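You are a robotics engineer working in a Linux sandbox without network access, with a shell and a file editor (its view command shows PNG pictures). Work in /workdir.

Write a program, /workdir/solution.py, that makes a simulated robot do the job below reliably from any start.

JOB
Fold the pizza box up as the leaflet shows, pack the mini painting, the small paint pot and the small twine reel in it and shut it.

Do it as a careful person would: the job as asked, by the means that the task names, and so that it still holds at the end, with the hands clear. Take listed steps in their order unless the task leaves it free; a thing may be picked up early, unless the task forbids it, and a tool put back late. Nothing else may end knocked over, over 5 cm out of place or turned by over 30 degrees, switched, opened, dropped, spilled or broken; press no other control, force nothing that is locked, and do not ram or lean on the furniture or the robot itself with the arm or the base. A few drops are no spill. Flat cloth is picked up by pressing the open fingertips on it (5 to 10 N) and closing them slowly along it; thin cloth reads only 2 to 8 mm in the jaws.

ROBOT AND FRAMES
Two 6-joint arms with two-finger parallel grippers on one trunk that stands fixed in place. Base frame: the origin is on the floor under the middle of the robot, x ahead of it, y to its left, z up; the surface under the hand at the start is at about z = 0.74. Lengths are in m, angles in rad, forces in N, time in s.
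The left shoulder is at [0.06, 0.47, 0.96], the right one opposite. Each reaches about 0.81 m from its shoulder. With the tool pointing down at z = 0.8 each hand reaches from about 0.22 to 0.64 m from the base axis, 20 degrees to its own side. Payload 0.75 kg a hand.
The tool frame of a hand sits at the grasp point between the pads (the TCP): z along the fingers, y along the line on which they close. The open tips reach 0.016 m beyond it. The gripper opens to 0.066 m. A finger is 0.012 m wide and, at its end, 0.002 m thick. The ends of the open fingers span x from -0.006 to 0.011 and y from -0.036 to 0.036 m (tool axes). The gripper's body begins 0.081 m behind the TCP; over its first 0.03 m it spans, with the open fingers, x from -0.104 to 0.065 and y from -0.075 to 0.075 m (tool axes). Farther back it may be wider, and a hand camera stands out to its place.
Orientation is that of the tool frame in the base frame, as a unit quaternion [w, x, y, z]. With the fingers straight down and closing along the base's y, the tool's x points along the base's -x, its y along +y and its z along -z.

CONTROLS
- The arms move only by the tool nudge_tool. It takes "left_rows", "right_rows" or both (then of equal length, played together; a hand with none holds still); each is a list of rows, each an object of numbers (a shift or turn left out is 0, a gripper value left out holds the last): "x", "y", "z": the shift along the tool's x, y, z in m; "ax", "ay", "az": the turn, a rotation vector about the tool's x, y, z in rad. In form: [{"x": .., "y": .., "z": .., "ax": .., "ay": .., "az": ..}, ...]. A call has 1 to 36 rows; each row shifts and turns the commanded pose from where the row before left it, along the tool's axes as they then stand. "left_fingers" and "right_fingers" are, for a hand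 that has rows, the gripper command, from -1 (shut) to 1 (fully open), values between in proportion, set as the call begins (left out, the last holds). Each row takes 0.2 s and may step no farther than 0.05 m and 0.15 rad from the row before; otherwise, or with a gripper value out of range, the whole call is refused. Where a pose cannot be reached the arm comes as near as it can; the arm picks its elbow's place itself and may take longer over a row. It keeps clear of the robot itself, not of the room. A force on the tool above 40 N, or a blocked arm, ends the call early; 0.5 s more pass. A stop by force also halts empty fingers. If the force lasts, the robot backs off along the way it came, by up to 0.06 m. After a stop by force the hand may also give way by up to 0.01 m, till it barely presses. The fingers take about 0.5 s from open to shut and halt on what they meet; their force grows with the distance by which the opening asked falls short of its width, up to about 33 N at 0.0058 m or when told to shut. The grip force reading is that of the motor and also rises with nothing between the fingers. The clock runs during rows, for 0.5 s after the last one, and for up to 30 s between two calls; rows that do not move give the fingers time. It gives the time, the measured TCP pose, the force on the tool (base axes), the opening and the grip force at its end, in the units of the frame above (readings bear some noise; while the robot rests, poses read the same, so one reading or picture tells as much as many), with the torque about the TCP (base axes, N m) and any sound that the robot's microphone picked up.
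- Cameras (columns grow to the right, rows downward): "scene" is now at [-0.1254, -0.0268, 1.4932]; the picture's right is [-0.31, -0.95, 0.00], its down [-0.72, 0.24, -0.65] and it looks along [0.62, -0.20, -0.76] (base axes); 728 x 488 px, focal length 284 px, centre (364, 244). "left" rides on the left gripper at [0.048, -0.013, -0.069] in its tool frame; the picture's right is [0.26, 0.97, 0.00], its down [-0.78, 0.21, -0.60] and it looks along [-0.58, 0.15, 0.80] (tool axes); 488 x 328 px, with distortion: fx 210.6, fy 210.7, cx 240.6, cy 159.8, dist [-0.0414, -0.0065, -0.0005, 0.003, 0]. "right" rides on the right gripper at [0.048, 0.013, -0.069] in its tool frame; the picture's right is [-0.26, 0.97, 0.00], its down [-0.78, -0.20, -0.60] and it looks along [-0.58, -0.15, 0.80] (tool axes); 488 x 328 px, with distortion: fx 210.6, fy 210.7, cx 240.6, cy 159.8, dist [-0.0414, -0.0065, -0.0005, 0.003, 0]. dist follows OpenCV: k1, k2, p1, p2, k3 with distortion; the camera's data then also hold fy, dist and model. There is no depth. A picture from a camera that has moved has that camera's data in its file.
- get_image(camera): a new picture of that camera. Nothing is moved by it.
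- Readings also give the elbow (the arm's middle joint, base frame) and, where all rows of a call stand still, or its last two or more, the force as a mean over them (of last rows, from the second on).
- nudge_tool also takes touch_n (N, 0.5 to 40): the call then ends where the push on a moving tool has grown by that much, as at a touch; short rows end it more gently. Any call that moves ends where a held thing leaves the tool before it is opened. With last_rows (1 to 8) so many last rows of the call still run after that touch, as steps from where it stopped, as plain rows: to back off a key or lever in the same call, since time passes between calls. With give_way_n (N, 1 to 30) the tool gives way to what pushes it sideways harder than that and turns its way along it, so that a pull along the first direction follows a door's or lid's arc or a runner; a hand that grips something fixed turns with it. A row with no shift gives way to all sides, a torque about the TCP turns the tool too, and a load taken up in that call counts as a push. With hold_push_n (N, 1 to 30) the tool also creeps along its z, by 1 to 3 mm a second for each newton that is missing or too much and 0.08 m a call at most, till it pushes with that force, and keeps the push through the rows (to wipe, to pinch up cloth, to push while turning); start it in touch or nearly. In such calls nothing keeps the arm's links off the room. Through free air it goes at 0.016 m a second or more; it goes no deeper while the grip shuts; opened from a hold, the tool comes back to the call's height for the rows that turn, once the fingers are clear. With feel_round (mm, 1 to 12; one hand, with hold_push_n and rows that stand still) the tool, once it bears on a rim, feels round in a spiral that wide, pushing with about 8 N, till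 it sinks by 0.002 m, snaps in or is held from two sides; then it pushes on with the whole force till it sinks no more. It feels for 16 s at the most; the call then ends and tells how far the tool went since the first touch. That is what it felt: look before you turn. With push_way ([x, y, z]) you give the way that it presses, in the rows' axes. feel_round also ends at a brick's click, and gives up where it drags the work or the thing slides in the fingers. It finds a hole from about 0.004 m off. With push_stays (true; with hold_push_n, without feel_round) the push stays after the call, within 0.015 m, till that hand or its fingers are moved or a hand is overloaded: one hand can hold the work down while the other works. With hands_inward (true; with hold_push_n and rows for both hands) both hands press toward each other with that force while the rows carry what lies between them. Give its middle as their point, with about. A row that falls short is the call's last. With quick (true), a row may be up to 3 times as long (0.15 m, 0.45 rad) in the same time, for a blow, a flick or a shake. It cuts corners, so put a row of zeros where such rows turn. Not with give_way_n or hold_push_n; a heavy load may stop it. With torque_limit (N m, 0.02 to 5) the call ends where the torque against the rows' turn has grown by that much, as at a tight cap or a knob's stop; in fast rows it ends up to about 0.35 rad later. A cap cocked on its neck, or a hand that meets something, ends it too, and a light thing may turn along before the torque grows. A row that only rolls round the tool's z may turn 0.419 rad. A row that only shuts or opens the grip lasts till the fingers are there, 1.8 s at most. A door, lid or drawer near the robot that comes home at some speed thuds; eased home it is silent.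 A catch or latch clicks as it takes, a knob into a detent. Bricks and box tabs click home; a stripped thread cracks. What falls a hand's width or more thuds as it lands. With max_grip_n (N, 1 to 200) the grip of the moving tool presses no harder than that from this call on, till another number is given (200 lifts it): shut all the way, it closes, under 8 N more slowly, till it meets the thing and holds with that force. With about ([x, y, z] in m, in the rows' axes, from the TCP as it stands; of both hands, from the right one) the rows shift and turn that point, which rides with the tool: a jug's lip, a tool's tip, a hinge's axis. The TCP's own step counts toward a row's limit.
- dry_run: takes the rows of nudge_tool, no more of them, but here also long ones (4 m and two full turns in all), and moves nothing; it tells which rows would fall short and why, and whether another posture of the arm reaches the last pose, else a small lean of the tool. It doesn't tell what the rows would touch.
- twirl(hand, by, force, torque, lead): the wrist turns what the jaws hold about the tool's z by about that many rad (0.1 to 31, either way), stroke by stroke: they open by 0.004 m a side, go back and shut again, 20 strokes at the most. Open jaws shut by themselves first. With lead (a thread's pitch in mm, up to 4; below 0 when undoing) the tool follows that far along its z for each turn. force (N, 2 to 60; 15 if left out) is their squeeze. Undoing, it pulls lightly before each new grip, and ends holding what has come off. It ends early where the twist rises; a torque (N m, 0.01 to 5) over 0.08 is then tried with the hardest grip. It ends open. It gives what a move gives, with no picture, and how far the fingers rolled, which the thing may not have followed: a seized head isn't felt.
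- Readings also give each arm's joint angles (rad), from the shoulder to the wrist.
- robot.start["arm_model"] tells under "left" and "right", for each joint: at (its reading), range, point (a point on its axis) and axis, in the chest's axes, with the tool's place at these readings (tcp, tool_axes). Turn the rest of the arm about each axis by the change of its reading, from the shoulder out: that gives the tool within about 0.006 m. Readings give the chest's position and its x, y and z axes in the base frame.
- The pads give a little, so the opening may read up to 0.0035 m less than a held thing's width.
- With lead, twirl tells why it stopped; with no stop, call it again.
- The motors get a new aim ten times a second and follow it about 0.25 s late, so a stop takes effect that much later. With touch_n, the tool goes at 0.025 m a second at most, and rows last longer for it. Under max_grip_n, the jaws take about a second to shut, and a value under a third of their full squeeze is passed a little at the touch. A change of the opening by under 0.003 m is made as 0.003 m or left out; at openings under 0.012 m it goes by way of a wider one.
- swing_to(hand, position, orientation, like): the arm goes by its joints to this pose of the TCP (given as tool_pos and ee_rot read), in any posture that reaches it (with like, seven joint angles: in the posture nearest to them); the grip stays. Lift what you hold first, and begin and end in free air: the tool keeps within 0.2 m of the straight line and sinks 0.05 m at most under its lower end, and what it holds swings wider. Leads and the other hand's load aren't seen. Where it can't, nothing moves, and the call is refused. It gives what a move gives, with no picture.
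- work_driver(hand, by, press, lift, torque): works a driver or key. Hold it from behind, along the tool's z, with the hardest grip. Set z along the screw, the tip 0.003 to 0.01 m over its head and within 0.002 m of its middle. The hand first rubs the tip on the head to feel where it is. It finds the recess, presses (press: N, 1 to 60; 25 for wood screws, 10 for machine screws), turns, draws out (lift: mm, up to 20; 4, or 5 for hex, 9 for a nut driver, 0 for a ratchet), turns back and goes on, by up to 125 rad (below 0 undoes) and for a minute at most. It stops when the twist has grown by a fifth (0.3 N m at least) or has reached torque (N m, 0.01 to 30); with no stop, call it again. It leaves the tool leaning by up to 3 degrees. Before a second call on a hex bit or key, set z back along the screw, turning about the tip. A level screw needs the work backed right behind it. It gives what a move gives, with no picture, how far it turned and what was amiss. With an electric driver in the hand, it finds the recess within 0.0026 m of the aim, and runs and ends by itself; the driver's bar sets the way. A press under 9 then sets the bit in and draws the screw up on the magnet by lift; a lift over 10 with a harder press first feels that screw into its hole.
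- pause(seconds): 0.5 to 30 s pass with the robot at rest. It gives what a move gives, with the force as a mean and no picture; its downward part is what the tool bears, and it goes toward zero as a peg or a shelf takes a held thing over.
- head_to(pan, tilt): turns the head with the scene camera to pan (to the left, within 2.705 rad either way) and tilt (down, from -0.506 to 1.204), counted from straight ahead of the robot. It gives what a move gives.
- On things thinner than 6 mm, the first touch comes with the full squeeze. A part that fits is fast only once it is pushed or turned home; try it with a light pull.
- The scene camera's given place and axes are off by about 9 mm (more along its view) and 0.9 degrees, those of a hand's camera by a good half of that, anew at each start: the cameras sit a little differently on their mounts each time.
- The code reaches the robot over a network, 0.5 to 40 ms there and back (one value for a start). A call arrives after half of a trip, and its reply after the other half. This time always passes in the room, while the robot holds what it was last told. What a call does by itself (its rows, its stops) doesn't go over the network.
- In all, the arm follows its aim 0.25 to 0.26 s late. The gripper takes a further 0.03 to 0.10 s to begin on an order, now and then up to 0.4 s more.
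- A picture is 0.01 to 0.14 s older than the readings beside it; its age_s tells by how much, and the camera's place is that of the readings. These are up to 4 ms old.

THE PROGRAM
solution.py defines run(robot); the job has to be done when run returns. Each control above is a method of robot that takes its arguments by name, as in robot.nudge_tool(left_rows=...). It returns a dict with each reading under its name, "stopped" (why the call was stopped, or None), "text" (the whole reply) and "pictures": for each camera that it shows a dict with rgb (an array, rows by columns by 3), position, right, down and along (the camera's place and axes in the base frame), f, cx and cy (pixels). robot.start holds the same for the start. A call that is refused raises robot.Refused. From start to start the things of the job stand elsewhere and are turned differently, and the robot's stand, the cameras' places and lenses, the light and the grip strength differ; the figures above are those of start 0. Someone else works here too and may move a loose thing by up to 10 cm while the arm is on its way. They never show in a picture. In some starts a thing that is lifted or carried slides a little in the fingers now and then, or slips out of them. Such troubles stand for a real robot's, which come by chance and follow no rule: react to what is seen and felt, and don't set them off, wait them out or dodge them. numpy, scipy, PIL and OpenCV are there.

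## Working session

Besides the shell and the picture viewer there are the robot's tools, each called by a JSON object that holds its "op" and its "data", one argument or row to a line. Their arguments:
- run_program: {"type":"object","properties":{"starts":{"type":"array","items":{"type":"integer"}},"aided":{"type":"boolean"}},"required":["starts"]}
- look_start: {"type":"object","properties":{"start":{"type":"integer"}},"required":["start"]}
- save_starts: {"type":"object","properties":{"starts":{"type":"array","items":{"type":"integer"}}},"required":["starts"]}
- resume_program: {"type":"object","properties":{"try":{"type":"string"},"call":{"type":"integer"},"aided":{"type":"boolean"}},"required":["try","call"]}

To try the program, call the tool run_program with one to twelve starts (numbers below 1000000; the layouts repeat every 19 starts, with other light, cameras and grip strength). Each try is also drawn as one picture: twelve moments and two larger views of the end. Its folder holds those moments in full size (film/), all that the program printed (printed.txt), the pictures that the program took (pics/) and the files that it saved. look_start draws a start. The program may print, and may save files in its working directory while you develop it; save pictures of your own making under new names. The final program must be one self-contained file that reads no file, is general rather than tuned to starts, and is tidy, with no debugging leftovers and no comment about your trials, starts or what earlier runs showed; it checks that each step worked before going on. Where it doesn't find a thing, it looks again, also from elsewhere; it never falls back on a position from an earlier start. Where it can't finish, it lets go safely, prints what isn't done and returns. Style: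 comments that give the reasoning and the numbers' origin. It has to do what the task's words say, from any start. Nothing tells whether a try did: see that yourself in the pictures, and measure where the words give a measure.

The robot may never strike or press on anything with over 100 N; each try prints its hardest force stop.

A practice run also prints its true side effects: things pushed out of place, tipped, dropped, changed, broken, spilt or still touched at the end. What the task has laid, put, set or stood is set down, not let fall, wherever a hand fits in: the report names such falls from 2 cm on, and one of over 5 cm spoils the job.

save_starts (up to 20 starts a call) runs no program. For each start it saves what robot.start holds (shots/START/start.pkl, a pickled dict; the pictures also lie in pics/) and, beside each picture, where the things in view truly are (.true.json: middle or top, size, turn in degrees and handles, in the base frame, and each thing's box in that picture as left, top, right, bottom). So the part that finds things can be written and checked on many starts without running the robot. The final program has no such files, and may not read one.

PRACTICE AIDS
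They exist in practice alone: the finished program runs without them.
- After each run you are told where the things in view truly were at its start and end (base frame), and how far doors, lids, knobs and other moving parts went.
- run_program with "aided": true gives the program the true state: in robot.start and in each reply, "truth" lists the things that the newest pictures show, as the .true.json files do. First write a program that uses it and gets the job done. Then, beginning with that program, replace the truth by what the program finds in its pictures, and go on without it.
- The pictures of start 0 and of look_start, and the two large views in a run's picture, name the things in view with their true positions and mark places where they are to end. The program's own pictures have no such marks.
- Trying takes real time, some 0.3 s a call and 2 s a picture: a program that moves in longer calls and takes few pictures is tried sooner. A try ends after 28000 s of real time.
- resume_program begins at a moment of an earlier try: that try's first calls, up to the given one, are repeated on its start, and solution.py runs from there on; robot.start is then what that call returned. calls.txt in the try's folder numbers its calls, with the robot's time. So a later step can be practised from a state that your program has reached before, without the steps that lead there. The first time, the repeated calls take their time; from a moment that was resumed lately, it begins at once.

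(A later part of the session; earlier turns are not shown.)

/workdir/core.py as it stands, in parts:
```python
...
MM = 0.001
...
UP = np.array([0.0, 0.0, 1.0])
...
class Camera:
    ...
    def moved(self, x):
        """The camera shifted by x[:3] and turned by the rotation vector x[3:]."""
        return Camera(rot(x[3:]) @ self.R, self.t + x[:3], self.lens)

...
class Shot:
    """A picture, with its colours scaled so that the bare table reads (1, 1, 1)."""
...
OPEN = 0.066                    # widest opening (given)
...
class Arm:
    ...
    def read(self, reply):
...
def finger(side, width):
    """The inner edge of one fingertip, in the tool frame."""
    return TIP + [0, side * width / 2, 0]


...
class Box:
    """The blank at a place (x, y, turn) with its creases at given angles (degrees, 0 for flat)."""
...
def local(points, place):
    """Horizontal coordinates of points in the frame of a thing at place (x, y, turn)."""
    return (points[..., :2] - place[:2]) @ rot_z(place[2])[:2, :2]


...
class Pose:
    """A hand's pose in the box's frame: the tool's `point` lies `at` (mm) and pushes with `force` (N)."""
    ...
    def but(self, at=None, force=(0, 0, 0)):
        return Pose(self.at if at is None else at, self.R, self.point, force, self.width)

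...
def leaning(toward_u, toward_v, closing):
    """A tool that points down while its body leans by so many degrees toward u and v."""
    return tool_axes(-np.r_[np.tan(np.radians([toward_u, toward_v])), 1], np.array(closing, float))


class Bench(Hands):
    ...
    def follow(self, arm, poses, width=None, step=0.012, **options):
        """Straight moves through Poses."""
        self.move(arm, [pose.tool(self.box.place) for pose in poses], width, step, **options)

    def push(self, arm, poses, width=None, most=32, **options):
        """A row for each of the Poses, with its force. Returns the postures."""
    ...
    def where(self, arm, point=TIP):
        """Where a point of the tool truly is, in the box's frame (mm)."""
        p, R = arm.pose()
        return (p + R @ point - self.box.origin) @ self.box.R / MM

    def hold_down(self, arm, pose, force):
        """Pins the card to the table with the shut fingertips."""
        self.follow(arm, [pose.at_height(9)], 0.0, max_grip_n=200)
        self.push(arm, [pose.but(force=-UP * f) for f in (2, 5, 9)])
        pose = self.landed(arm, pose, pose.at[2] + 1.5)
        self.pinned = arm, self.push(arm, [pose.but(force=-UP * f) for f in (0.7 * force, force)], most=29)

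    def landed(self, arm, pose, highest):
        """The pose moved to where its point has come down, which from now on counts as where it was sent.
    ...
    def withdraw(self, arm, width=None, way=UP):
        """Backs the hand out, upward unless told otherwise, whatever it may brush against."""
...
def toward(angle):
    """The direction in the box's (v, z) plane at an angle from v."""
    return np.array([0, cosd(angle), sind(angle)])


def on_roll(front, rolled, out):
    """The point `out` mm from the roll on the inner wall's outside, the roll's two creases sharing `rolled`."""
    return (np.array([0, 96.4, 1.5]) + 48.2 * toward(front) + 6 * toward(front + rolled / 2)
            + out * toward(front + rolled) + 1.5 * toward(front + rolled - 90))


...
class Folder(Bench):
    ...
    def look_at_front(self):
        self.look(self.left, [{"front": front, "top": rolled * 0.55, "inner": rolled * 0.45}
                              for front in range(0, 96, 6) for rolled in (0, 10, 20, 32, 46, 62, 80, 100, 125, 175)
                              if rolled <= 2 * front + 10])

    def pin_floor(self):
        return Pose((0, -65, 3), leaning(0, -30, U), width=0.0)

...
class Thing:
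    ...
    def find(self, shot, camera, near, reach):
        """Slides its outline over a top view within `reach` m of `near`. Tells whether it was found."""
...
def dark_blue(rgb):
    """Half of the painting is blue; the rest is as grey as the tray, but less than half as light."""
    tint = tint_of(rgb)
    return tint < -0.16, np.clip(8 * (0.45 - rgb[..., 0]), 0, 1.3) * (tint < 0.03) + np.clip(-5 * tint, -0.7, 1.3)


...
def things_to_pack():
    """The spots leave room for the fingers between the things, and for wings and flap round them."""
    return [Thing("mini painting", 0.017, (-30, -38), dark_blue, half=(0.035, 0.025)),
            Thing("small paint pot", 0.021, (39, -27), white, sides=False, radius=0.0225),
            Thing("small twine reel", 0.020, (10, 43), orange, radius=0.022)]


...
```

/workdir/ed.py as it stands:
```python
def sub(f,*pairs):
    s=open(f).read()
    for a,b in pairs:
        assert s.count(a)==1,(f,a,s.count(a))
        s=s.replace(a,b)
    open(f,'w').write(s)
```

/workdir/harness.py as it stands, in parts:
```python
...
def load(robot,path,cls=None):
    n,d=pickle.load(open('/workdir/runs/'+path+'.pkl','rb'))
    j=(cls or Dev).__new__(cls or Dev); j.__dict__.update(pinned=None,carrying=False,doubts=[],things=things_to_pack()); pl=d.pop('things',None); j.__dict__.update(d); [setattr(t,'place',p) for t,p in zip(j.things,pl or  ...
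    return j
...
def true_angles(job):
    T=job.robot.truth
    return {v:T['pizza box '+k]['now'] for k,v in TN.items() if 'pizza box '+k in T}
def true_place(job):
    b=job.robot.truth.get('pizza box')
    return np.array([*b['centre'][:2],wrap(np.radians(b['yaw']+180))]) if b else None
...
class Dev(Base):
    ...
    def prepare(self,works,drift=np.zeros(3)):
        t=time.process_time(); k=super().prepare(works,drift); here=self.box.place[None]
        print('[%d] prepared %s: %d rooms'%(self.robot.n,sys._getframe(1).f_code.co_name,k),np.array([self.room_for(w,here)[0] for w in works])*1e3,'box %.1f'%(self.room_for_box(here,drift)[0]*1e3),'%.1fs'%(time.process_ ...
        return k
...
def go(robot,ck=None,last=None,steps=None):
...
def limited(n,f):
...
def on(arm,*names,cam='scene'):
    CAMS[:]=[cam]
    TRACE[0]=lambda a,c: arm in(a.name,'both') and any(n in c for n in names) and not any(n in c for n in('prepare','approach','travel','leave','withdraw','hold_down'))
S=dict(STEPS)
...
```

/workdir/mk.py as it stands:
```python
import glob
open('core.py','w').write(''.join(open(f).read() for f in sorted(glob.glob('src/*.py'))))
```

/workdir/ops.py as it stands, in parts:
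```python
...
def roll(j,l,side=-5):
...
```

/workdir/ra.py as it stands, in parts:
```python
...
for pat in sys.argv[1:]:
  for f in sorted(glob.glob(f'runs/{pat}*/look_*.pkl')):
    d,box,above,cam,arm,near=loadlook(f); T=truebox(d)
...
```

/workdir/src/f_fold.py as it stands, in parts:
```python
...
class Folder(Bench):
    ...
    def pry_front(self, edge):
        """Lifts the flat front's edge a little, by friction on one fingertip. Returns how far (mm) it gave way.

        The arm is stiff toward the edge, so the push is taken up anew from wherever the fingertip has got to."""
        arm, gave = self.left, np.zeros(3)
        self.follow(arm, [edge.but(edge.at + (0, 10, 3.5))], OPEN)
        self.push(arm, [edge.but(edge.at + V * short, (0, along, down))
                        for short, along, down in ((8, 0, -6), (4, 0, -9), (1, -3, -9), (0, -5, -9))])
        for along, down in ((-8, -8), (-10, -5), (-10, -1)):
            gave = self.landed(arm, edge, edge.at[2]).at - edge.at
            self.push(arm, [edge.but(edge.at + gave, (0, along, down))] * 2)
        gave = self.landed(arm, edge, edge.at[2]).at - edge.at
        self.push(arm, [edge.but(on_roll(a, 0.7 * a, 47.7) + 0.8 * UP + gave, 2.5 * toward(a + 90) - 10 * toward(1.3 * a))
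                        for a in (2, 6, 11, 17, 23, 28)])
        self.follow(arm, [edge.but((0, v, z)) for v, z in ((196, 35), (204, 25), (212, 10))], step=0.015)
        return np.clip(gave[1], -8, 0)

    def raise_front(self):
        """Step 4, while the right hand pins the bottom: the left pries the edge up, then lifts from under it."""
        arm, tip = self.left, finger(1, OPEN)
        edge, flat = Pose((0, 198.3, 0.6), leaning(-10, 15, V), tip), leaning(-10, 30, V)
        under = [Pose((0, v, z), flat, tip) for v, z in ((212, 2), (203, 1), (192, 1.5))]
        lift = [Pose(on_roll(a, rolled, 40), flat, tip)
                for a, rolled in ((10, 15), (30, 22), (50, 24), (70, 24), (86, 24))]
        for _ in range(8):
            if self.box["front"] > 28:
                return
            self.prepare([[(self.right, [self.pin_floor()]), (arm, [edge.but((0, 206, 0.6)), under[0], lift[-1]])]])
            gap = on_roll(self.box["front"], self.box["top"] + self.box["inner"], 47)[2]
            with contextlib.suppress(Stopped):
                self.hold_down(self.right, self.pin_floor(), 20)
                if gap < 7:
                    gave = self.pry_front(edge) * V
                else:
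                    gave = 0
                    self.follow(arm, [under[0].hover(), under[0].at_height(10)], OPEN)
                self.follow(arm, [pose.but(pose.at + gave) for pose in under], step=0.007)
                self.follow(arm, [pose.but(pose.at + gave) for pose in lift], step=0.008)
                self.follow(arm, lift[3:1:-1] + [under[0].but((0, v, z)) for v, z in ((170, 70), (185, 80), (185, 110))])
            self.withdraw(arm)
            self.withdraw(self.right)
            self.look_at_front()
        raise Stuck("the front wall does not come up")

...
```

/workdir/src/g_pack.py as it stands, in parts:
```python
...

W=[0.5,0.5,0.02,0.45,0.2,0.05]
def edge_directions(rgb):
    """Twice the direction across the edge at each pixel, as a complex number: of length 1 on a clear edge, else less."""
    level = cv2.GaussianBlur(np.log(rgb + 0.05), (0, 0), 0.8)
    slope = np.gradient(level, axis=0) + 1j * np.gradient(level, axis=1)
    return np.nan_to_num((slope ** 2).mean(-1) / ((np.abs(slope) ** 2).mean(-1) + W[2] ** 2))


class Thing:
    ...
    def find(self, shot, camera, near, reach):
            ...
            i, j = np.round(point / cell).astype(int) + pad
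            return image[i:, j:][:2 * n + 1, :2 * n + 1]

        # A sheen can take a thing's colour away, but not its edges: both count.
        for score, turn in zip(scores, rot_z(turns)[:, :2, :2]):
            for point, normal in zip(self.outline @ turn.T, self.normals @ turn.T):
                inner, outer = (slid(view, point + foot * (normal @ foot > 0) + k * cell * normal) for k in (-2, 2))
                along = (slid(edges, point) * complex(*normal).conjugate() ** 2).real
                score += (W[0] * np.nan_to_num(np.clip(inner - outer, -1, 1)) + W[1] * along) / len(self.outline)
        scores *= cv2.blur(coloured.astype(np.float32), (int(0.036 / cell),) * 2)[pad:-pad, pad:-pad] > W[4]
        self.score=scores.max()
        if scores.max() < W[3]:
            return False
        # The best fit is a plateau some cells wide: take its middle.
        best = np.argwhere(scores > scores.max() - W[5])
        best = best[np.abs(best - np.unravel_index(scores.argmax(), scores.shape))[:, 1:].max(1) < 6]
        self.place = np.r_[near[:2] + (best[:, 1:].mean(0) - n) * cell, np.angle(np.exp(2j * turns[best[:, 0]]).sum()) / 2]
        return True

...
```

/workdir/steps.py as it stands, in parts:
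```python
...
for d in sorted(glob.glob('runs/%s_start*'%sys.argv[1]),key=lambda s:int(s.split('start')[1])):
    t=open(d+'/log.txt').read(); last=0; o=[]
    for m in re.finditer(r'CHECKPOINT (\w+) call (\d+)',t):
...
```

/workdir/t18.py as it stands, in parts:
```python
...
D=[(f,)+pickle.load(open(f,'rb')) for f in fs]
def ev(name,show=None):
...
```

View /workdir/tmp/m.png

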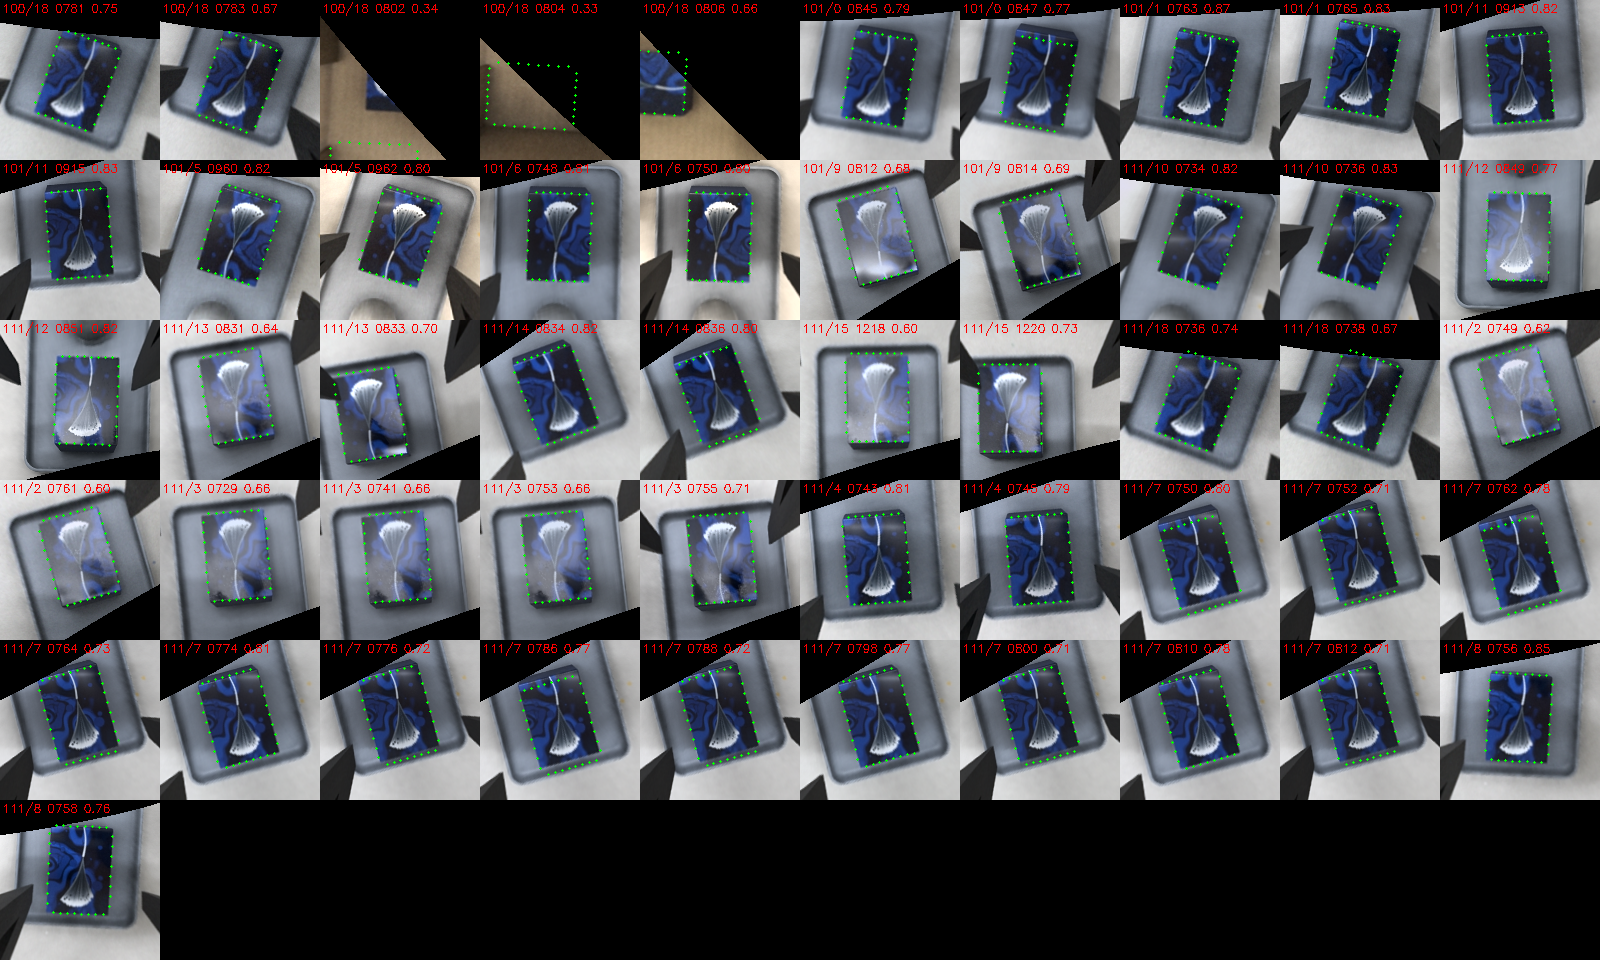

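```bash
cd /workdir; cat t16.py; cat > t19.py <<'E'
import warnings; warnings.simplefilter('ignore')
from t18 import *
for W in eval(sys.argv[1]):
  core.W[:]=W
  for name in ('painting','pot','reel'):
    o=ev(name,'tmp/m_%s.png'%name); neg=[]
    for f,raw,cam,near,reach,nm,T in D[::2]:
        if raw['rgb'].shape[0]>400: continue
        sh=Shot('left',raw); t=[t for t in things_to_pack() if name in t.name][0]
        for d in ([(0,0)] if name not in nm else [])+[(0,0.075),(0,-0.075)]:
            t.find(sh,cam,near[:2]+d,0.025); neg.append(t.score)
    print(W,name,len(o),'pos',np.sort(o[:,0])[:7],'neg',np.sort(neg)[-6:])
E
time python3 t19.py "[[0.3,0.7,0.02,0.3,0.03,0.05],[0.5,0.5,0.02,0.3,0.03,0.05],[0.3,0.7,0.01,0.3,0.03,0.05]]"
```

```text
import pickle,json,numpy as np,cv2,time
from core import *
np.set_printoptions(precision=0,suppress=True,linewidth=200)
for i in range(19):
    s=pickle.load(open(f'shots/{i}/start.pkl','rb')); sh=Shot('scene',s['pictures']['scene'])
    T={t['name']:t for t in json.load(open(f'shots/{i}/pics/000_scene.true.json'))['things']}
    c=np.array(T['small paint pot']['centre']); out=[]; t0=time.time()
    for t in things_to_pack():
        ok=t.find(sh,sh.given,c,0.4 if i%2 else 0.15)
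        out.append((np.r_[(t.place[:2]-T[t.name]['centre'][:2])*1e3,np.degrees(wrap(2*(t.place[2]-np.radians(T[t.name]['yaw']+90)))/2)*(not t.radius)]) if ok and t.name in T else ok)
    print(i,*out,'%.1f'%(time.time()-t0))
[0.3, 0.7, 0.02, 0.3, 0.03, 0.05] painting 51 pos [0.   0.21 0.6  0.6  0.62 0.64 0.66] neg [0.   0.08 0.09 0.26 0.26 0.63]
[0.3, 0.7, 0.02, 0.3, 0.03, 0.05] pot 40 pos [0.29 0.29 0.34 0.35 0.94 0.96 0.96] neg [0.46 0.47 0.49 0.49 0.5  0.55]
[0.3, 0.7, 0.02, 0.3, 0.03, 0.05] reel 32 pos [0.78 0.8  0.8  0.82 0.82 0.82 0.83] neg [0.15 0.17 0.17 0.17 0.18 0.18]
[0.5, 0.5, 0.02, 0.3, 0.03, 0.05] painting 51 pos [0.   0.19 0.52 0.53 0.53 0.57 0.59] neg [0.   0.07 0.11 0.25 0.28 0.59]
[0.5, 0.5, 0.02, 0.3, 0.03, 0.05] pot 40 pos [0.33 0.34 0.42 0.42 0.95 0.97 0.97] neg [0.51 0.52 0.53 0.54 0.54 0.54]
[0.5, 0.5, 0.02, 0.3, 0.03, 0.05] reel 32 pos [0.7  0.73 0.74 0.76 0.77 0.77 0.79] neg [0.12 0.12 0.13 0.13 0.13 0.14]
[0.3, 0.7, 0.01, 0.3, 0.03, 0.05] painting 51 pos [0.   0.24 0.62 0.64 0.65 0.67 0.68] neg [0.   0.09 0.11 0.28 0.29 0.64]
[0.3, 0.7, 0.01, 0.3, 0.03, 0.05] pot 40 pos [0.3  0.32 0.38 0.41 0.96 0.98 0.98] neg [0.49 0.49 0.51 0.52 0.52 0.6 ]
[0.3, 0.7, 0.01, 0.3, 0.03, 0.05] reel 32 pos [0.8  0.82 0.82 0.84 0.84 0.84 0.85] neg [0.16 0.16 0.17 0.18 0.19 0.22]
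real	1m22.612s
user	1m19.720s
sys	0m0.352s
```

```bash
cd /workdir; cat > t20.py <<'E'
import warnings; warnings.simplefilter('ignore')
import pickle,sys,glob,re,numpy as np,cv2,core
from core import *
np.set_printoptions(precision=2,suppress=True,linewidth=200)
if len(sys.argv)>1: core.W[:]=eval(sys.argv[1])
for d in sorted(glob.glob('runs/1[01]1_start*')):
    t=open(d+'/log.txt').read(); m=re.search(r'CHECKPOINT pack call (\d+)',t); b=re.search(r'CHECKPOINT back call (\d+)',t)
    if not m: continue
    fs=[f for f in sorted(glob.glob(d+'/look_*.pkl')) if int(b[1])<int(f[-8:-4])<=int(m[1])]
    room=pickle.load(open(d+'/ck_back.pkl','rb'))[1]['room']; o=[]
    for f,inbox in ((fs[0],0),(fs[-1],1)):
        L=pickle.load(open(f,'rb')); sh=Shot('scene',L['above']); cam=sh.given.moved(L['err']); box=Box(*L['out'][:2])
        for th in things_to_pack():
            a,bb=(box.place,room.tray) if inbox else (room.tray,box.place)
            ok=th.find(sh,cam,a,0.15); s=th.score
            e=np.linalg.norm(local(th.place[:2],box.place)/MM-th.spot) if inbox and ok else 0
            th.find(sh,cam,bb,0.07 if not inbox else 0.1); o.append('%.2f/%.2f'%(s,th.score)+(' e%.0f'%e if inbox else ''))
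    print(d[5:],'  '.join(o))
E
time python3 t20.py "[0.3,0.7,0.02,0.3,0.03,0.05]"
```

```text
101_start0 0.85/-0.00  0.97/0.00  0.92/0.00  0.87/0.00 e19  0.97/0.36 e3  0.89/0.10 e7
101_start1 0.80/-0.00  0.97/-0.00  0.91/-0.00  0.86/0.00 e13  0.98/0.32 e1  0.90/0.00 e8
101_start5 0.85/0.00  0.98/-0.00  0.89/-0.00  0.85/0.00 e10  0.99/0.37 e4  0.91/-0.00 e9
101_start6 0.94/-0.00  0.95/-0.00  0.88/-0.00  0.86/-0.00 e13  0.98/0.31 e5  0.91/0.00 e10
101_start9 0.88/0.00  0.97/0.00  0.84/0.00  0.80/0.00 e16  0.97/0.31 e4  0.79/0.00 e11
111_start10 0.75/-0.00  0.94/-0.00  0.85/-0.00  0.83/0.00 e2  0.96/0.31 e1  0.85/-0.00 e2
111_start12 0.89/-0.00  0.98/0.00  0.92/0.00  0.81/0.00 e4  0.98/0.33 e1  0.91/-0.00 e5
111_start13 0.92/-0.00  0.98/-0.00  0.89/-0.00  0.85/0.00 e2  0.99/0.30 e2  0.92/0.00 e1
111_start14 0.83/-0.00  0.96/-0.00  0.88/-0.00  0.82/-0.00 e6  0.98/0.36 e3  0.87/-0.00 e5
111_start15 0.89/-0.00  0.99/-0.00  0.91/-0.00  0.87/-0.00 e7  0.99/0.31 e3  0.93/-0.00 e9
111_start18 0.82/-0.00  0.98/-0.00  0.91/-0.00  0.83/-0.00 e7  0.98/0.32 e3  0.90/0.00 e3
111_start3 0.93/-0.00  0.98/-0.00  0.91/-0.00  0.89/-0.00 e11  0.98/0.38 e4  0.90/0.00 e4
111_start4 0.79/-0.00  0.98/-0.00  0.90/0.00  0.86/0.00 e7  0.98/0.32 e1  0.90/0.00 e3
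111_start7 0.94/-0.00  0.98/0.00  0.93/0.00  0.88/-0.00 e8  0.97/0.35 e2  0.92/0.00 e6
111_start8 0.81/-0.00  0.98/-0.00  0.91/-0.00  0.87/-0.00 e6  0.98/0.35 e1  0.90/0.00 e5
real	0m12.292s
user	0m11.151s
sys	0m0.299s
```

```bash
cd /workdir; python3 - <<'E'
from ed import sub
sub('src/g_pack.py',
("W=[0.5,0.5,0.02,0.45,0.2,0.05]\n",""),
("""    \"\"\"Twice the direction across the edge at each pixel, as a complex number: of length 1 on a clear edge, else less.\"\"\"
""","""    \"\"\"Twice the direction across the edge at each pixel, as a complex number.

    Its length is 1 on a clear edge, and a half where the brightness changes by 2 % a pixel.\"\"\"
"""),
("""    slope = np.gradient(level, axis=0) + 1j * np.gradient(level, axis=1)
    return np.nan_to_num((slope ** 2).mean(-1) / ((np.abs(slope) ** 2).mean(-1) + W[2] ** 2))""",
"""    slope = np.nan_to_num(np.gradient(level, axis=0) + 1j * np.gradient(level, axis=1))
    return (slope ** 2).mean(-1) / ((np.abs(slope) ** 2).mean(-1) + 0.02 ** 2)"""),
("(W[0] * np.nan_to_num(np.clip(inner - outer, -1, 1)) + W[1] * along)","(0.3 * np.nan_to_num(np.clip(inner - outer, -1, 1)) + 0.7 * along)"),
("> W[4]\n        self.score=scores.max()\n        if scores.max() < W[3]:","> 0.03\n        if scores.max() < 0.5:      # the things score 0.6 and more, what else is on the table about 0.3"),
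("scores.max() - W[5]","scores.max() - 0.05"))
E
python3 mk.py; python3 t16.py 2>&1 | tail -19
cat > solution.py <<'E'
import sys; sys.path.insert(0,'/workdir')
from harness import *
def run(robot):
    on('left','pry_front',cam='hand')
    go(robot,steps=[('e4',None),('rf',limited(4,S['rf']))])
E
```

```text
0 [17. 17. -1.] [15. 18.  0.] [14. 18.  0.] 0.2
1 [-22.  -4.   3.] [-20.  -5.   0.] [-17.  -6.   0.] 1.1
2 [17. -3.  0.] [18. -4. -0.] [19. -4. -0.] 0.2
3 [ 0.  1. -1.] [ 0. -0. -0.] [ 0. -1. -0.] 1.1
4 [ 6. 10.  2.] [ 7. 10. -0.] [ 6.  9. -0.] 0.2
5 [ -6. -15.   1.] [ -8. -14.   0.] [ -9. -15.   0.] 1.1
6 [15. -1.  3.] [18.  3.  0.] [19.  5.  0.] 0.2
7 [ 7. 17.  1.] [ 6. 16. -0.] [ 6. 16. -0.] 1.1
8 [-2.  1.  0.] [-1.  2.  0.] [-0.  4.  0.] 0.2
9 [19. 22.  0.] [22. 22. -0.] [26. 23. -0.] 1.1
10 [-16. -14.   1.] [-18. -14.   0.] [-19. -13.   0.] 0.2
11 [17.  5.  1.] [16.  5. -0.] [17.  6. -0.] 1.1
12 [-20.  -1.   3.] [-18.  -2.   0.] [-16.  -2.   0.] 0.2
13 [11.  4.  1.] [13.  6. -0.] [15.  7. -0.] 1.1
14 [-4. 10.  0.] [-3. 10. -0.] [-3. 11. -0.] 0.2
15 [-2. 12.  2.] [-2. 13. -0.] [-1. 14. -0.] 1.3
16 [ 6. -9. -1.] [  8. -10.   0.] [ 10. -10.   0.] 0.2
17 [  0. -10.   2.] [ 1. -8.  0.] [ 1. -8.  0.] 1.1
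18 [17.  7.  4.] [16.  9.  0.] [13.  9.  0.] 0.2
```

{"op": "resume_program", "data": {
  "try": "111_start17",
  "call": 392,
  "aided": true
}}

```text
start 17: the program ran to its end; ended at 645 s after 44 calls; force stops 3, the hardest at 41 N; side effects: none; picture: runs/112_start17/film.png
truly, at the start (base frame, m): pizza box middle [0.311, -0.056, 0.741], turned 167.0 degrees; mini painting middle [0.482, 0.257, 0.752], turned -97.0 degrees; pizza box inside top [0.311, -0.058, 0.743], turned 167.0 degrees; small paint pot middle [0.393, 0.267, 0.754], turned -97.0 degrees; small twine reel middle [0.315, 0.277, 0.754], turned -97.0 degrees; pizza box right side middle [0.198, -0.031, 0.741], turned to 0.0 degrees (shut 90.0, open 0.0); pizza box front wall middle [0.338, 0.062, 0.741], turned to -0.0 degrees (shut 90.0, open 0.0); pizza box wall top middle [0.344, 0.088, 0.741], turned to -0.0 degrees (shut 90.0, open 0.0); pizza box right front ear middle [0.225, 0.089, 0.741], turned to -0.0 degrees (shut 90.0, open 0.0); pizza box inner wall middle [0.349, 0.115, 0.741], turned to 0.0 degrees (shut 90.0, open 0.0); pizza box left side middle [0.424, -0.082, 0.741], turned to 0.0 degrees (shut 90.0, open 0.0); pizza box back wall middle [0.284, -0.174, 0.741], turned to -0.0 degrees (shut 90.0, open 0.0); pizza box right back ear middle [0.172, -0.148, 0.741], turned to 0.0 degrees (shut 90.0, open 0.0); pizza box left front ear middle [0.451, 0.038, 0.741], turned to -0.0 degrees (shut 90.0, open 0.0); kit tray middle [0.403, 0.266, 0.745], turned -97.0 degrees; pizza box left back ear middle [0.397, -0.199, 0.741], turned to 0.0 degrees (shut 90.0, open 0.0)
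truly, at the end (base frame, m): pizza box middle [0.448, -0.114, 0.741], turned 172.0 degrees; mini painting middle [0.482, 0.257, 0.752], turned -97.0 degrees; pizza box inside top [0.448, -0.116, 0.743], turned 172.0 degrees; small paint pot middle [0.393, 0.267, 0.754], turned -97.0 degrees; small twine reel middle [0.315, 0.277, 0.754], turned -97.0 degrees; pizza box inner wall middle [0.471, 0.038, 0.794], turned to 5.2 degrees (shut 90.0, open 0.0); pizza box right back ear middle [0.367, -0.195, 0.769], turned to 91.8 degrees (shut 90.0, open 0.0); pizza box left back ear middle [0.505, -0.216, 0.771], turned to 92.4 degrees (shut 90.0, open 0.0); pizza box back wall middle [0.43, -0.234, 0.742], turned to 0.1 degrees (shut 90.0, open 0.0); pizza box wall top middle [0.468, 0.021, 0.773], turned to 8.0 degrees (shut 90.0, open 0.0); pizza box right side middle [0.354, -0.1, 0.765], turned to 82.0 degrees (shut 90.0, open 0.0); pizza box left side middle [0.544, -0.129, 0.765], turned to 76.2 degrees (shut 90.0, open 0.0); pizza box front wall middle [0.465, 0.0, 0.756], turned to 37.7 degrees (shut 90.0, open 0.0); pizza box right front ear middle [0.397, -0.012, 0.769], turned to 90.3 degrees (shut 90.0, open 0.0); pizza box left front ear middle [0.53, -0.032, 0.772], turned to 89.9 degrees (shut 90.0, open 0.0); pizza box lid middle [0.413, -0.348, 0.742], turned to -0.1 degrees (shut 90.0, open 0.0)
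truly, parts that move: pizza box right side turns from 90 (shut) to 0 (open) degrees: 0 at the start, 0 to 143.6 on the way, 82 at the end; pizza box front wall turns from 90 (shut) to 0 (open) degrees: -0 at the start, -0.5 to 81 on the way, 37.7 at the end; pizza box wall top turns from 90 (shut) to 0 (open) degrees: -0 at the start, -0.2 to 16.4 on the way, 8 at the end; pizza box right front ear turns from 90 (shut) to 0 (open) degrees: -0 at the start, -18.5 to 165.6 on the way, 90.3 at the end; pizza box inner wall turns from 90 (shut) to 0 (open) degrees: 0 at the start, 0 to 11.2 on the way, 5.2 at the end; pizza box left side turns from 90 (shut) to 0 (open) degrees: 0 at the start, 0 to 146.3 on the way, 76.2 at the end; pizza box back wall turns from 90 (shut) to 0 (open) degrees: -0 at the start, -0.2 to 0.2 on the way, 0.1 at the end; pizza box right back ear turns from 90 (shut) to 0 (open) degrees: 0 at the start, -18.4 to 172 on the way, 91.8 at the end
CHECKPOINT rf call 435 t=644 real 261 cpu 5
[436] end fS=76 nS=82 fFE=90 nFE=90 fBE=92 nBE=92 F=38 T=8 I=5 [ 448. -114.   -8.]
```

```bash
cd /workdir; cut -c1-180 runs/112_start17/log.txt | grep -v ":164[01] l\|:1650"
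```

```text
from 111_start17/ck_e4
[392] shift r clamp [-91.6   0.   28. ] from [ 466. -172.   -3.] to [ 448. -112.   -8.]
[396] look r  | at [ 466. -172.   -4.] err [ 0.8  0.6 -0.2] play 3 share 0.95 0.4s
[403] look - nS=80 | at [ 450. -113.   -8.] err [0.9 0.6 0. ] play 0 share 0.97 0.3s
[406] look r  | at [ 450. -113.   -8.] err [ 0.8  0.6 -0. ] play 1 share 0.94 0.3s
[410] look l  | at [ 450. -113.   -8.] err [0.8 0.7 0. ] play 1 share 0.93 0.4s
[411] prepared raise_front: 0 rooms [19.8] box 13.5 2.7s
  [417] pry_front:1642 l [ -1. 203.   1.] [ -3. 139.  18.] miss [-1.  4.  1.] w66 F [-11.  15.  18.] g1 |  box [-2. -2. -1.] z0
  [419] pry_front:1646 l [ -1. 198.   1.] [ -5. 134.  18.] miss [-1. -5.  1.] w66 F [ 5.  7. 11.] g0 |  box [-2. -2. -1.] z0
  [421] pry_front:1646 l [  0. 198.   2.] [ -3. 134.  18.] miss [ 1. -0.  1.] w66 F [-3. 16.  8.] g0 |  box [-2. -2. -1.] z0
  [423] pry_front:1646 l [  1. 197.   2.] [ -2. 133.  18.] miss [ 0. -0.  1.] w66 F [-9. 21.  4.] g0 |  box [-2. -2. -1.] z0
  [425] pry_front:1648 l [-37. 126.  57.] [-46.  63.  74.] miss [-41. -49.  -6.] w66 F [-6.  5. -2.] g0 | T=4.8 I=2.2 box [-2. -2. -1.] z0
[435] look l F=35(-3) T=9 I=8(+3) | at [ 452. -113.   -8.] err [ 1.4  0.7 -1. ] play 1 share 0.91 1.4s
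CHECKPOINT rf call 435 t=644 real 261 cpu 5
[436] end fS=76 nS=82 fFE=90 nFE=90 fBE=92 nBE=92 F=38 T=8 I=5 [ 448. -114.   -8.]
```

```bash
cd /workdir; cat > solution.py <<'E'
import sys; sys.path.insert(0,'/workdir')
from harness import *
def test(j):
    arm=j.left
    for W,lean,F,path in [(0.03,15,10,(2,4,6)),(0.03,15,13,(2,4,6)),(0.03,25,10,(2,4,6)),(0.03,8,10,(2,4,6)),(0.03,15,10,(2,4,6,9,12,16,20,24,28))]:
        tip=finger(1,W); edge=Pose((15,198.3,0.6),leaning(-10,lean,V),tip,width=W)
        j.prepare([[(j.right,[j.pin_floor()]),(arm,[edge.but((15,206,0.6))])]])
        print('---',W,lean,F)
        def tr(tag):
            t=j.where(arm,tip); L=j.robot.last; j.robot.get_image(camera='left'); a=true_angles(j)
            print('  ',tag,t,'F',np.round(j.box.R.T@np.array(L['left_contact_force'])),'F %.1f T %.1f I %.1f'%(a['front'],a['top'],a['inner']),'edge',on_roll(a['front'],a['top']+a['inner'],47.7)[1:],'box',((true_place(j)[:2]-j.box.place[:2])@j.box.R[:2,:2]*1e3))
        try:
            j.hold_down(j.right,j.pin_floor(),20)
            j.follow(arm,[edge.but(edge.at+(0,10,3.5))],W)
            j.push(arm,[edge.but(edge.at+V*short,(0,along,down)) for short,along,down in ((8,0,-6),(4,0,-9),(1,-3,-9),(0,-5,-9))])
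            for along,down in ((-8,-8),(-F,-5),(-F,-1)):
                gave=j.landed(arm,edge,edge.at[2]).at-edge.at
                j.push(arm,[edge.but(edge.at+gave,(0,along,down))]*2)
            tr('pushed')
            gave=j.landed(arm,edge,edge.at[2]).at-edge.at
            for a in path:
                j.push(arm,[edge.but(on_roll(a,0.7*a,47.7)+0.8*UP+gave,2.5*toward(a+90)-F*toward(1.3*a))]); tr(a)
                if j.where(arm,tip)[1]<on_roll(a,0.7*a,47.7)[1]-14: break
            j.follow(arm,[edge.but((15,v,z)) for v,z in ((204,25),(212,10))],step=0.015)
        except Stopped: pass
        j.withdraw(arm); j.withdraw(j.right); j.look_at_front()
def run(robot):
    go(robot,steps=[('e4',None),('rf',test)])
E
```

```text
(no output)
```

{"op": "resume_program", "data": {
  "try": "111_start17",
  "call": 392,
  "aided": true
}}

```text
start 17: the program ran to its end; ended at 734 s after 158 calls; force stops 0; side effects: none; picture: runs/113_start17/film.png
truly, at the start (base frame, m): pizza box middle [0.311, -0.056, 0.741], turned 167.0 degrees; mini painting middle [0.482, 0.257, 0.752], turned -97.0 degrees; pizza box inside top [0.311, -0.058, 0.743], turned 167.0 degrees; small paint pot middle [0.393, 0.267, 0.754], turned -97.0 degrees; small twine reel middle [0.315, 0.277, 0.754], turned -97.0 degrees; pizza box right side middle [0.198, -0.031, 0.741], turned to 0.0 degrees (shut 90.0, open 0.0); pizza box front wall middle [0.338, 0.062, 0.741], turned to -0.0 degrees (shut 90.0, open 0.0); pizza box wall top middle [0.344, 0.088, 0.741], turned to -0.0 degrees (shut 90.0, open 0.0); pizza box right front ear middle [0.225, 0.089, 0.741], turned to -0.0 degrees (shut 90.0, open 0.0); pizza box inner wall middle [0.349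, 0.115, 0.741], turned to 0.0 degrees (shut 90.0, open 0.0); pizza box left side middle [0.424, -0.082, 0.741], turned to 0.0 degrees (shut 90.0, open 0.0); pizza box back wall middle [0.284, -0.174, 0.741], turned to -0.0 degrees (shut 90.0, open 0.0); pizza box right back ear middle [0.172, -0.148, 0.741], turned to 0.0 degrees (shut 90.0, open 0.0); pizza box left front ear middle [0.451, 0.038, 0.741], turned to -0.0 degrees (shut 90.0, open 0.0); kit tray middle [0.403, 0.266, 0.745], turned -97.0 degrees; pizza box left back ear middle [0.397, -0.199, 0.741], turned to 0.0 degrees (shut 90.0, open 0.0)
truly, at the end (base frame, m): pizza box middle [0.417, -0.148, 0.741], turned 180.0 degrees; mini painting middle [0.482, 0.257, 0.752], turned -97.0 degrees; pizza box inside top [0.417, -0.15, 0.743], turned 180.0 degrees; small paint pot middle [0.393, 0.267, 0.754], turned -97.0 degrees; small twine reel middle [0.315, 0.277, 0.754], turned -97.0 degrees; pizza box right back ear middle [0.348, -0.24, 0.769], turned to 91.7 degrees (shut 90.0, open 0.0); pizza box left back ear middle [0.488, -0.241, 0.771], turned to 92.3 degrees (shut 90.0, open 0.0); pizza box inner wall middle [0.418, 0.027, 0.742], turned to -0.1 degrees (shut 90.0, open 0.0); pizza box back wall middle [0.416, -0.269, 0.742], turned to 0.2 degrees (shut 90.0, open 0.0); pizza box wall top middle [0.418, 0.0, 0.742], turned to -0.3 degrees (shut 90.0, open 0.0); pizza box front wall middle [0.418, -0.027, 0.742], turned to 0.2 degrees (shut 90.0, open 0.0); pizza box left front ear middle [0.486, -0.055, 0.772], turned to 89.8 degrees (shut 90.0, open 0.0); pizza box right side middle [0.322, -0.147, 0.765], turned to 81.9 degrees (shut 90.0, open 0.0); pizza box left side middle [0.514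, -0.149, 0.765], turned to 76.2 degrees (shut 90.0, open 0.0); pizza box right front ear middle [0.352, -0.054, 0.769], turned to 90.1 degrees (shut 90.0, open 0.0); pizza box lid middle [0.416, -0.384, 0.742], turned to -0.3 degrees (shut 90.0, open 0.0)
truly, parts that move: pizza box right side turns from 90 (shut) to 0 (open) degrees: 0 at the start, 0 to 89.7 on the way, 81.9 at the end; pizza box front wall turns from 90 (shut) to 0 (open) degrees: -0 at the start, -0 to 6.1 on the way, 0.2 at the end; pizza box wall top turns from 90 (shut) to 0 (open) degrees: -0 at the start, -0.3 to 7 on the way, -0.3 at the end; pizza box right front ear turns from 90 (shut) to 0 (open) degrees: -0 at the start, -0 to 90.4 on the way, 90.1 at the end; pizza box inner wall turns from 90 (shut) to 0 (open) degrees: 0 at the start, -0.1 to 6.7 on the way, -0.1 at the end; pizza box left side turns from 90 (shut) to 0 (open) degrees: 0 at the start, 0 to 76.2 on the way, 76.2 at the end; pizza box back wall turns from 90 (shut) to 0 (open) degrees: -0 at the start, -0.1 to 0.4 on the way, 0.2 at the end; pizza box right back ear turns from 90 (shut) to 0 (open) degrees: 0 at the start, 0 to 91.8 on the way, 91.7 at the end
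CHECKPOINT rf call 549 t=733 real 90 cpu 13
[550] end fS=76 nS=82 fFE=90 nFE=90 fBE=92 nBE=92 [ 417. -148.    0.]
```

```bash
cd /workdir; cut -c1-180 runs/113_start17/log.txt | grep -v "look\|prepared"
```

```text
from 111_start17/ck_e4
--- 0.03 15 10
   pushed [ 18.8 193.2   2.2] F [-5. 19.  3.] F 0.3 T 0.1 I 0.1 edge [198.3   0.7] box [-0.7 -3.4]
   2 [ 15.9 193.6   5.1] F [19. -3. -6.] F 1.9 T 0.3 I 0.1 edge [198.3   3.7] box [-0.6 -4.4]
   4 [ 15.3 193.3   9.6] F [13.  3. -6.] F 3.0 T 1.8 I 1.4 edge [198.1   8.2] box [-0.6 -4.4]
   6 [ 15.2 192.5  13.8] F [13.  2. -4.] F 3.7 T 3.6 I 3.1 edge [197.6  12.5] box [-0.6 -4.4]
--- 0.03 15 13
   pushed [ 15.6 191.3   1.9] F [-11.  28.   3.] F 0.4 T 0.7 I 0.6 edge [198.3   1.9] box [-1.3 -4.8]
   2 [ 12.9 191.    5.2] F [21.  1. -5.] F 2.2 T 0.8 I 0.7 edge [198.3   5.2] box [-1.2 -5.8]
   4 [ 12.2 190.4   8.7] F [13.  7. -4.] F 2.8 T 2.3 I 1.9 edge [198.    8.7] box [-1.2 -5.8]
   6 [ 12.1 188.5  16.5] F [16.  4. -4.] F 2.8 T 7.0 I 6.7 edge [196.6  17. ] box [-2.2 -5.9]
--- 0.03 25 10
   pushed [ 11.7 195.5   2.8] F [-7. 19.  4.] F -0.0 T 0.4 I 0.5 edge [198.3   0.8] box [-2.6 -1.2]
   2 [ -1.  195.    2.7] F [14.  2. -5.] F -0.0 T 0.5 I 0.6 edge [198.3   1. ] box [-3.6 -2.3]
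   4 [ -4.  194.9   3.4] F [13.  2. -6.] F -0.0 T 0.5 I 0.6 edge [198.3   1. ] box [-2.6 -2.2]
   6 [ -5.9 194.3   5.4] F [ 2. 13. -5.] F -0.0 T 0.6 I 0.6 edge [198.3   1.1] box [-2.6 -2.2]
[476] shift r clamp [-91.6   0.   28. ] from [ 470. -180.   -3.] to [ 416. -148.    0.]
--- 0.03 8 10
   pushed [ 15.6 195.8   1. ] F [-5. 21.  4.] F 0.3 T 0.8 I 0.8 edge [198.3   1.9] box [-0.7 -0.9]
   2 [ 14.9 195.9   5.3] F [14.  0. -4.] F 2.6 T 0.9 I 0.7 edge [198.2   6. ] box [-0.7 -0.9]
   4 [ 13.2 195.4   8.9] F [ 7.  7. -6.] F 3.3 T 2.2 I 1.8 edge [198.    9.4] box [-0.7 -1.9]
   6 [ 12.9 194.6  13.6] F [ 9.  7. -4.] F 4.0 T 4.3 I 3.8 edge [197.4  14.2] box [-0.7 -1.9]
--- 0.03 15 10
   pushed [ 15.3 194.8   2.2] F [-4. 18.  5.] F 0.7 T 0.9 I 0.8 edge [198.3   2.7] box [-1.7 -1.7]
   2 [ 14.  195.2   5.8] F [13.  1. -5.] F 2.5 T 0.9 I 0.8 edge [198.2   6. ] box [-1.7 -1.7]
   4 [ 13.7 194.8  11.2] F [ 9.  6. -6.] F 3.8 T 2.9 I 2.4 edge [197.8  11.4] box [-1.7 -1.7]
   6 [ 12.9 194.   14.8] F [ 7.  7. -5.] F 4.6 T 4.3 I 3.7 edge [197.3  15.2] box [-1.7 -1.7]
   9 [ 11.2 192.6  22.2] F [ 6.  8. -4.] F 6.1 T 6.8 I 6.1 edge [195.8  22. ] box [-1.7 -1.7]
   12 [  7.7 190.4  28.2] F [ 2.  5. -5.] F 1.0 T 2.9 I 2.7 edge [198.1   6.7] box [-1.7 -1.7]
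   16 [-28.  156.3  35.7] F [ 1. -1. -6.] F 0.2 T -0.3 I -0.1 edge [198.3   0. ] box [-1.7 -1.7]
CHECKPOINT rf call 549 t=733 real 90 cpu 13
[550] end fS=76 nS=82 fFE=90 nFE=90 fBE=92 nBE=92 [ 417. -148.    0.]
```

```bash
cd /workdir; python3 - <<'E'
from ed import sub
sub('src/f_fold.py',
("""        self.follow(arm, [edge.but(edge.at + (0, 10, 3.5))], OPEN)
""","""        self.follow(arm, [edge.but(edge.at + (0, 10, 3.5))], edge.width)
"""),
("""        for along, down in ((-8, -8), (-10, -5), (-10, -1)):""","""        for along, down in ((-8, -8), (-11, -5), (-11, -1)):"""),
("""        self.push(arm, [edge.but(on_roll(a, 0.7 * a, 47.7) + 0.8 * UP + gave, 2.5 * toward(a + 90) - 10 * toward(1.3 * a))
                        for a in (2, 6, 11, 17, 23, 28)])
        self.follow(arm, [edge.but((0, v, z)) for v, z in ((196, 35), (204, 25), (212, 10))], step=0.015)
""","""        # Under this push the card buckles at the roll. The way has to follow that, or the push would fade.
        self.push(arm, [edge.but(on_roll(front, rolled, 47.7) + (edge.at[0], 0, 0.6) + gave,
                                 -12 * toward(0.6 * (front + rolled) - 3))
                        for front, rolled in ((2, 2), (3.5, 7), (5, 13), (7, 22), (9, 32), (12, 42), (16, 50))])
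        self.follow(arm, [edge.but((0, v, z)) for v, z in ((186, 48), (204, 28), (212, 12))], OPEN, 0.015)
"""),
("""        edge, flat = Pose((0, 198.3, 0.6), leaning(-10, 15, V), tip), leaning(-10, 30, V)
""","""        # Half open and off the middle, the jaws keep clear of the near ear if they slip off the edge.
        edge, flat = Pose((15, 198.3, 0.6), leaning(-10, 10, V), finger(1, 0.032), width=0.032), leaning(-10, 30, V)
"""),
("edge.but((0, 206, 0.6))","edge.but(edge.at + 8 * V)"))
E
python3 mk.py; cat > solution.py <<'E'
import sys; sys.path.insert(0,'/workdir')
from harness import *
def run(robot):
    on('left','pry_front',cam='hand')
    go(robot,steps=[('e4',None),('rf',limited(4,S['rf']))])
E
```

```text
(no output)
```

{"op": "resume_program", "data": {
  "try": "111_start17",
  "call": 392,
  "aided": true
}}

```text
start 17: the program ran to its end; ended at 715 s after 108 calls; force stops 0; side effects: none; picture: runs/114_start17/film.png
truly, at the start (base frame, m): pizza box middle [0.311, -0.056, 0.741], turned 167.0 degrees; mini painting middle [0.482, 0.257, 0.752], turned -97.0 degrees; pizza box inside top [0.311, -0.058, 0.743], turned 167.0 degrees; small paint pot middle [0.393, 0.267, 0.754], turned -97.0 degrees; small twine reel middle [0.315, 0.277, 0.754], turned -97.0 degrees; pizza box right side middle [0.198, -0.031, 0.741], turned to 0.0 degrees (shut 90.0, open 0.0); pizza box front wall middle [0.338, 0.062, 0.741], turned to -0.0 degrees (shut 90.0, open 0.0); pizza box wall top middle [0.344, 0.088, 0.741], turned to -0.0 degrees (shut 90.0, open 0.0); pizza box right front ear middle [0.225, 0.089, 0.741], turned to -0.0 degrees (shut 90.0, open 0.0); pizza box inner wall middle [0.349, 0.115, 0.741],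 turned to 0.0 degrees (shut 90.0, open 0.0); pizza box left side middle [0.424, -0.082, 0.741], turned to 0.0 degrees (shut 90.0, open 0.0); pizza box back wall middle [0.284, -0.174, 0.741], turned to -0.0 degrees (shut 90.0, open 0.0); pizza box right back ear middle [0.172, -0.148, 0.741], turned to 0.0 degrees (shut 90.0, open 0.0); pizza box left front ear middle [0.451, 0.038, 0.741], turned to -0.0 degrees (shut 90.0, open 0.0); kit tray middle [0.403, 0.266, 0.745], turned -97.0 degrees; pizza box left back ear middle [0.397, -0.199, 0.741], turned to 0.0 degrees (shut 90.0, open 0.0)
truly, at the end (base frame, m): pizza box middle [0.452, -0.133, 0.741], turned 175.0 degrees; mini painting middle [0.482, 0.257, 0.752], turned -97.0 degrees; pizza box inside top [0.451, -0.135, 0.743], turned 175.0 degrees; small paint pot middle [0.393, 0.267, 0.754], turned -97.0 degrees; small twine reel middle [0.315, 0.277, 0.754], turned -97.0 degrees; pizza box left back ear middle [0.513, -0.232, 0.771], turned to 92.4 degrees (shut 90.0, open 0.0); pizza box inner wall middle [0.466, 0.019, 0.795], turned to 6.5 degrees (shut 90.0, open 0.0); pizza box right back ear middle [0.373, -0.219, 0.77], turned to 91.7 degrees (shut 90.0, open 0.0); pizza box back wall middle [0.44, -0.253, 0.742], turned to 0.3 degrees (shut 90.0, open 0.0); pizza box wall top middle [0.465, 0.004, 0.773], turned to 13.2 degrees (shut 90.0, open 0.0); pizza box left side middle [0.548, -0.143, 0.765], turned to 76.2 degrees (shut 90.0, open 0.0); pizza box front wall middle [0.463, -0.018, 0.756], turned to 36.7 degrees (shut 90.0, open 0.0); pizza box right side middle [0.356, -0.124, 0.765], turned to 78.8 degrees (shut 90.0, open 0.0); pizza box right front ear middle [0.393, -0.034, 0.771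], turned to 90.3 degrees (shut 90.0, open 0.0); pizza box left front ear middle [0.529, -0.047, 0.772], turned to 89.8 degrees (shut 90.0, open 0.0); pizza box lid middle [0.429, -0.368, 0.742], turned to -0.3 degrees (shut 90.0, open 0.0)
truly, parts that move: pizza box right side turns from 90 (shut) to 0 (open) degrees: 0 at the start, 0 to 89.9 on the way, 78.8 at the end; pizza box front wall turns from 90 (shut) to 0 (open) degrees: -0 at the start, -0 to 78.8 on the way, 36.7 at the end; pizza box wall top turns from 90 (shut) to 0 (open) degrees: -0 at the start, -0.5 to 28.8 on the way, 13.2 at the end; pizza box right front ear turns from 90 (shut) to 0 (open) degrees: -0 at the start, -0 to 90.9 on the way, 90.3 at the end; pizza box inner wall turns from 90 (shut) to 0 (open) degrees: 0 at the start, -0.4 to 14.7 on the way, 6.5 at the end; pizza box left side turns from 90 (shut) to 0 (open) degrees: 0 at the start, 0 to 76.2 on the way, 76.2 at the end; pizza box back wall turns from 90 (shut) to 0 (open) degrees: -0 at the start, -0 to 0.4 on the way, 0.3 at the end; pizza box right back ear turns from 90 (shut) to 0 (open) degrees: 0 at the start, 0 to 91.8 on the way, 91.7 at the end
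CHECKPOINT rf call 499 t=714 real 77 cpu 11
[500] end fS=76 nS=79 fFE=90 nFE=90 fBE=92 nBE=92 F=37 T=13 I=6 [ 452. -133.   -5.]
```

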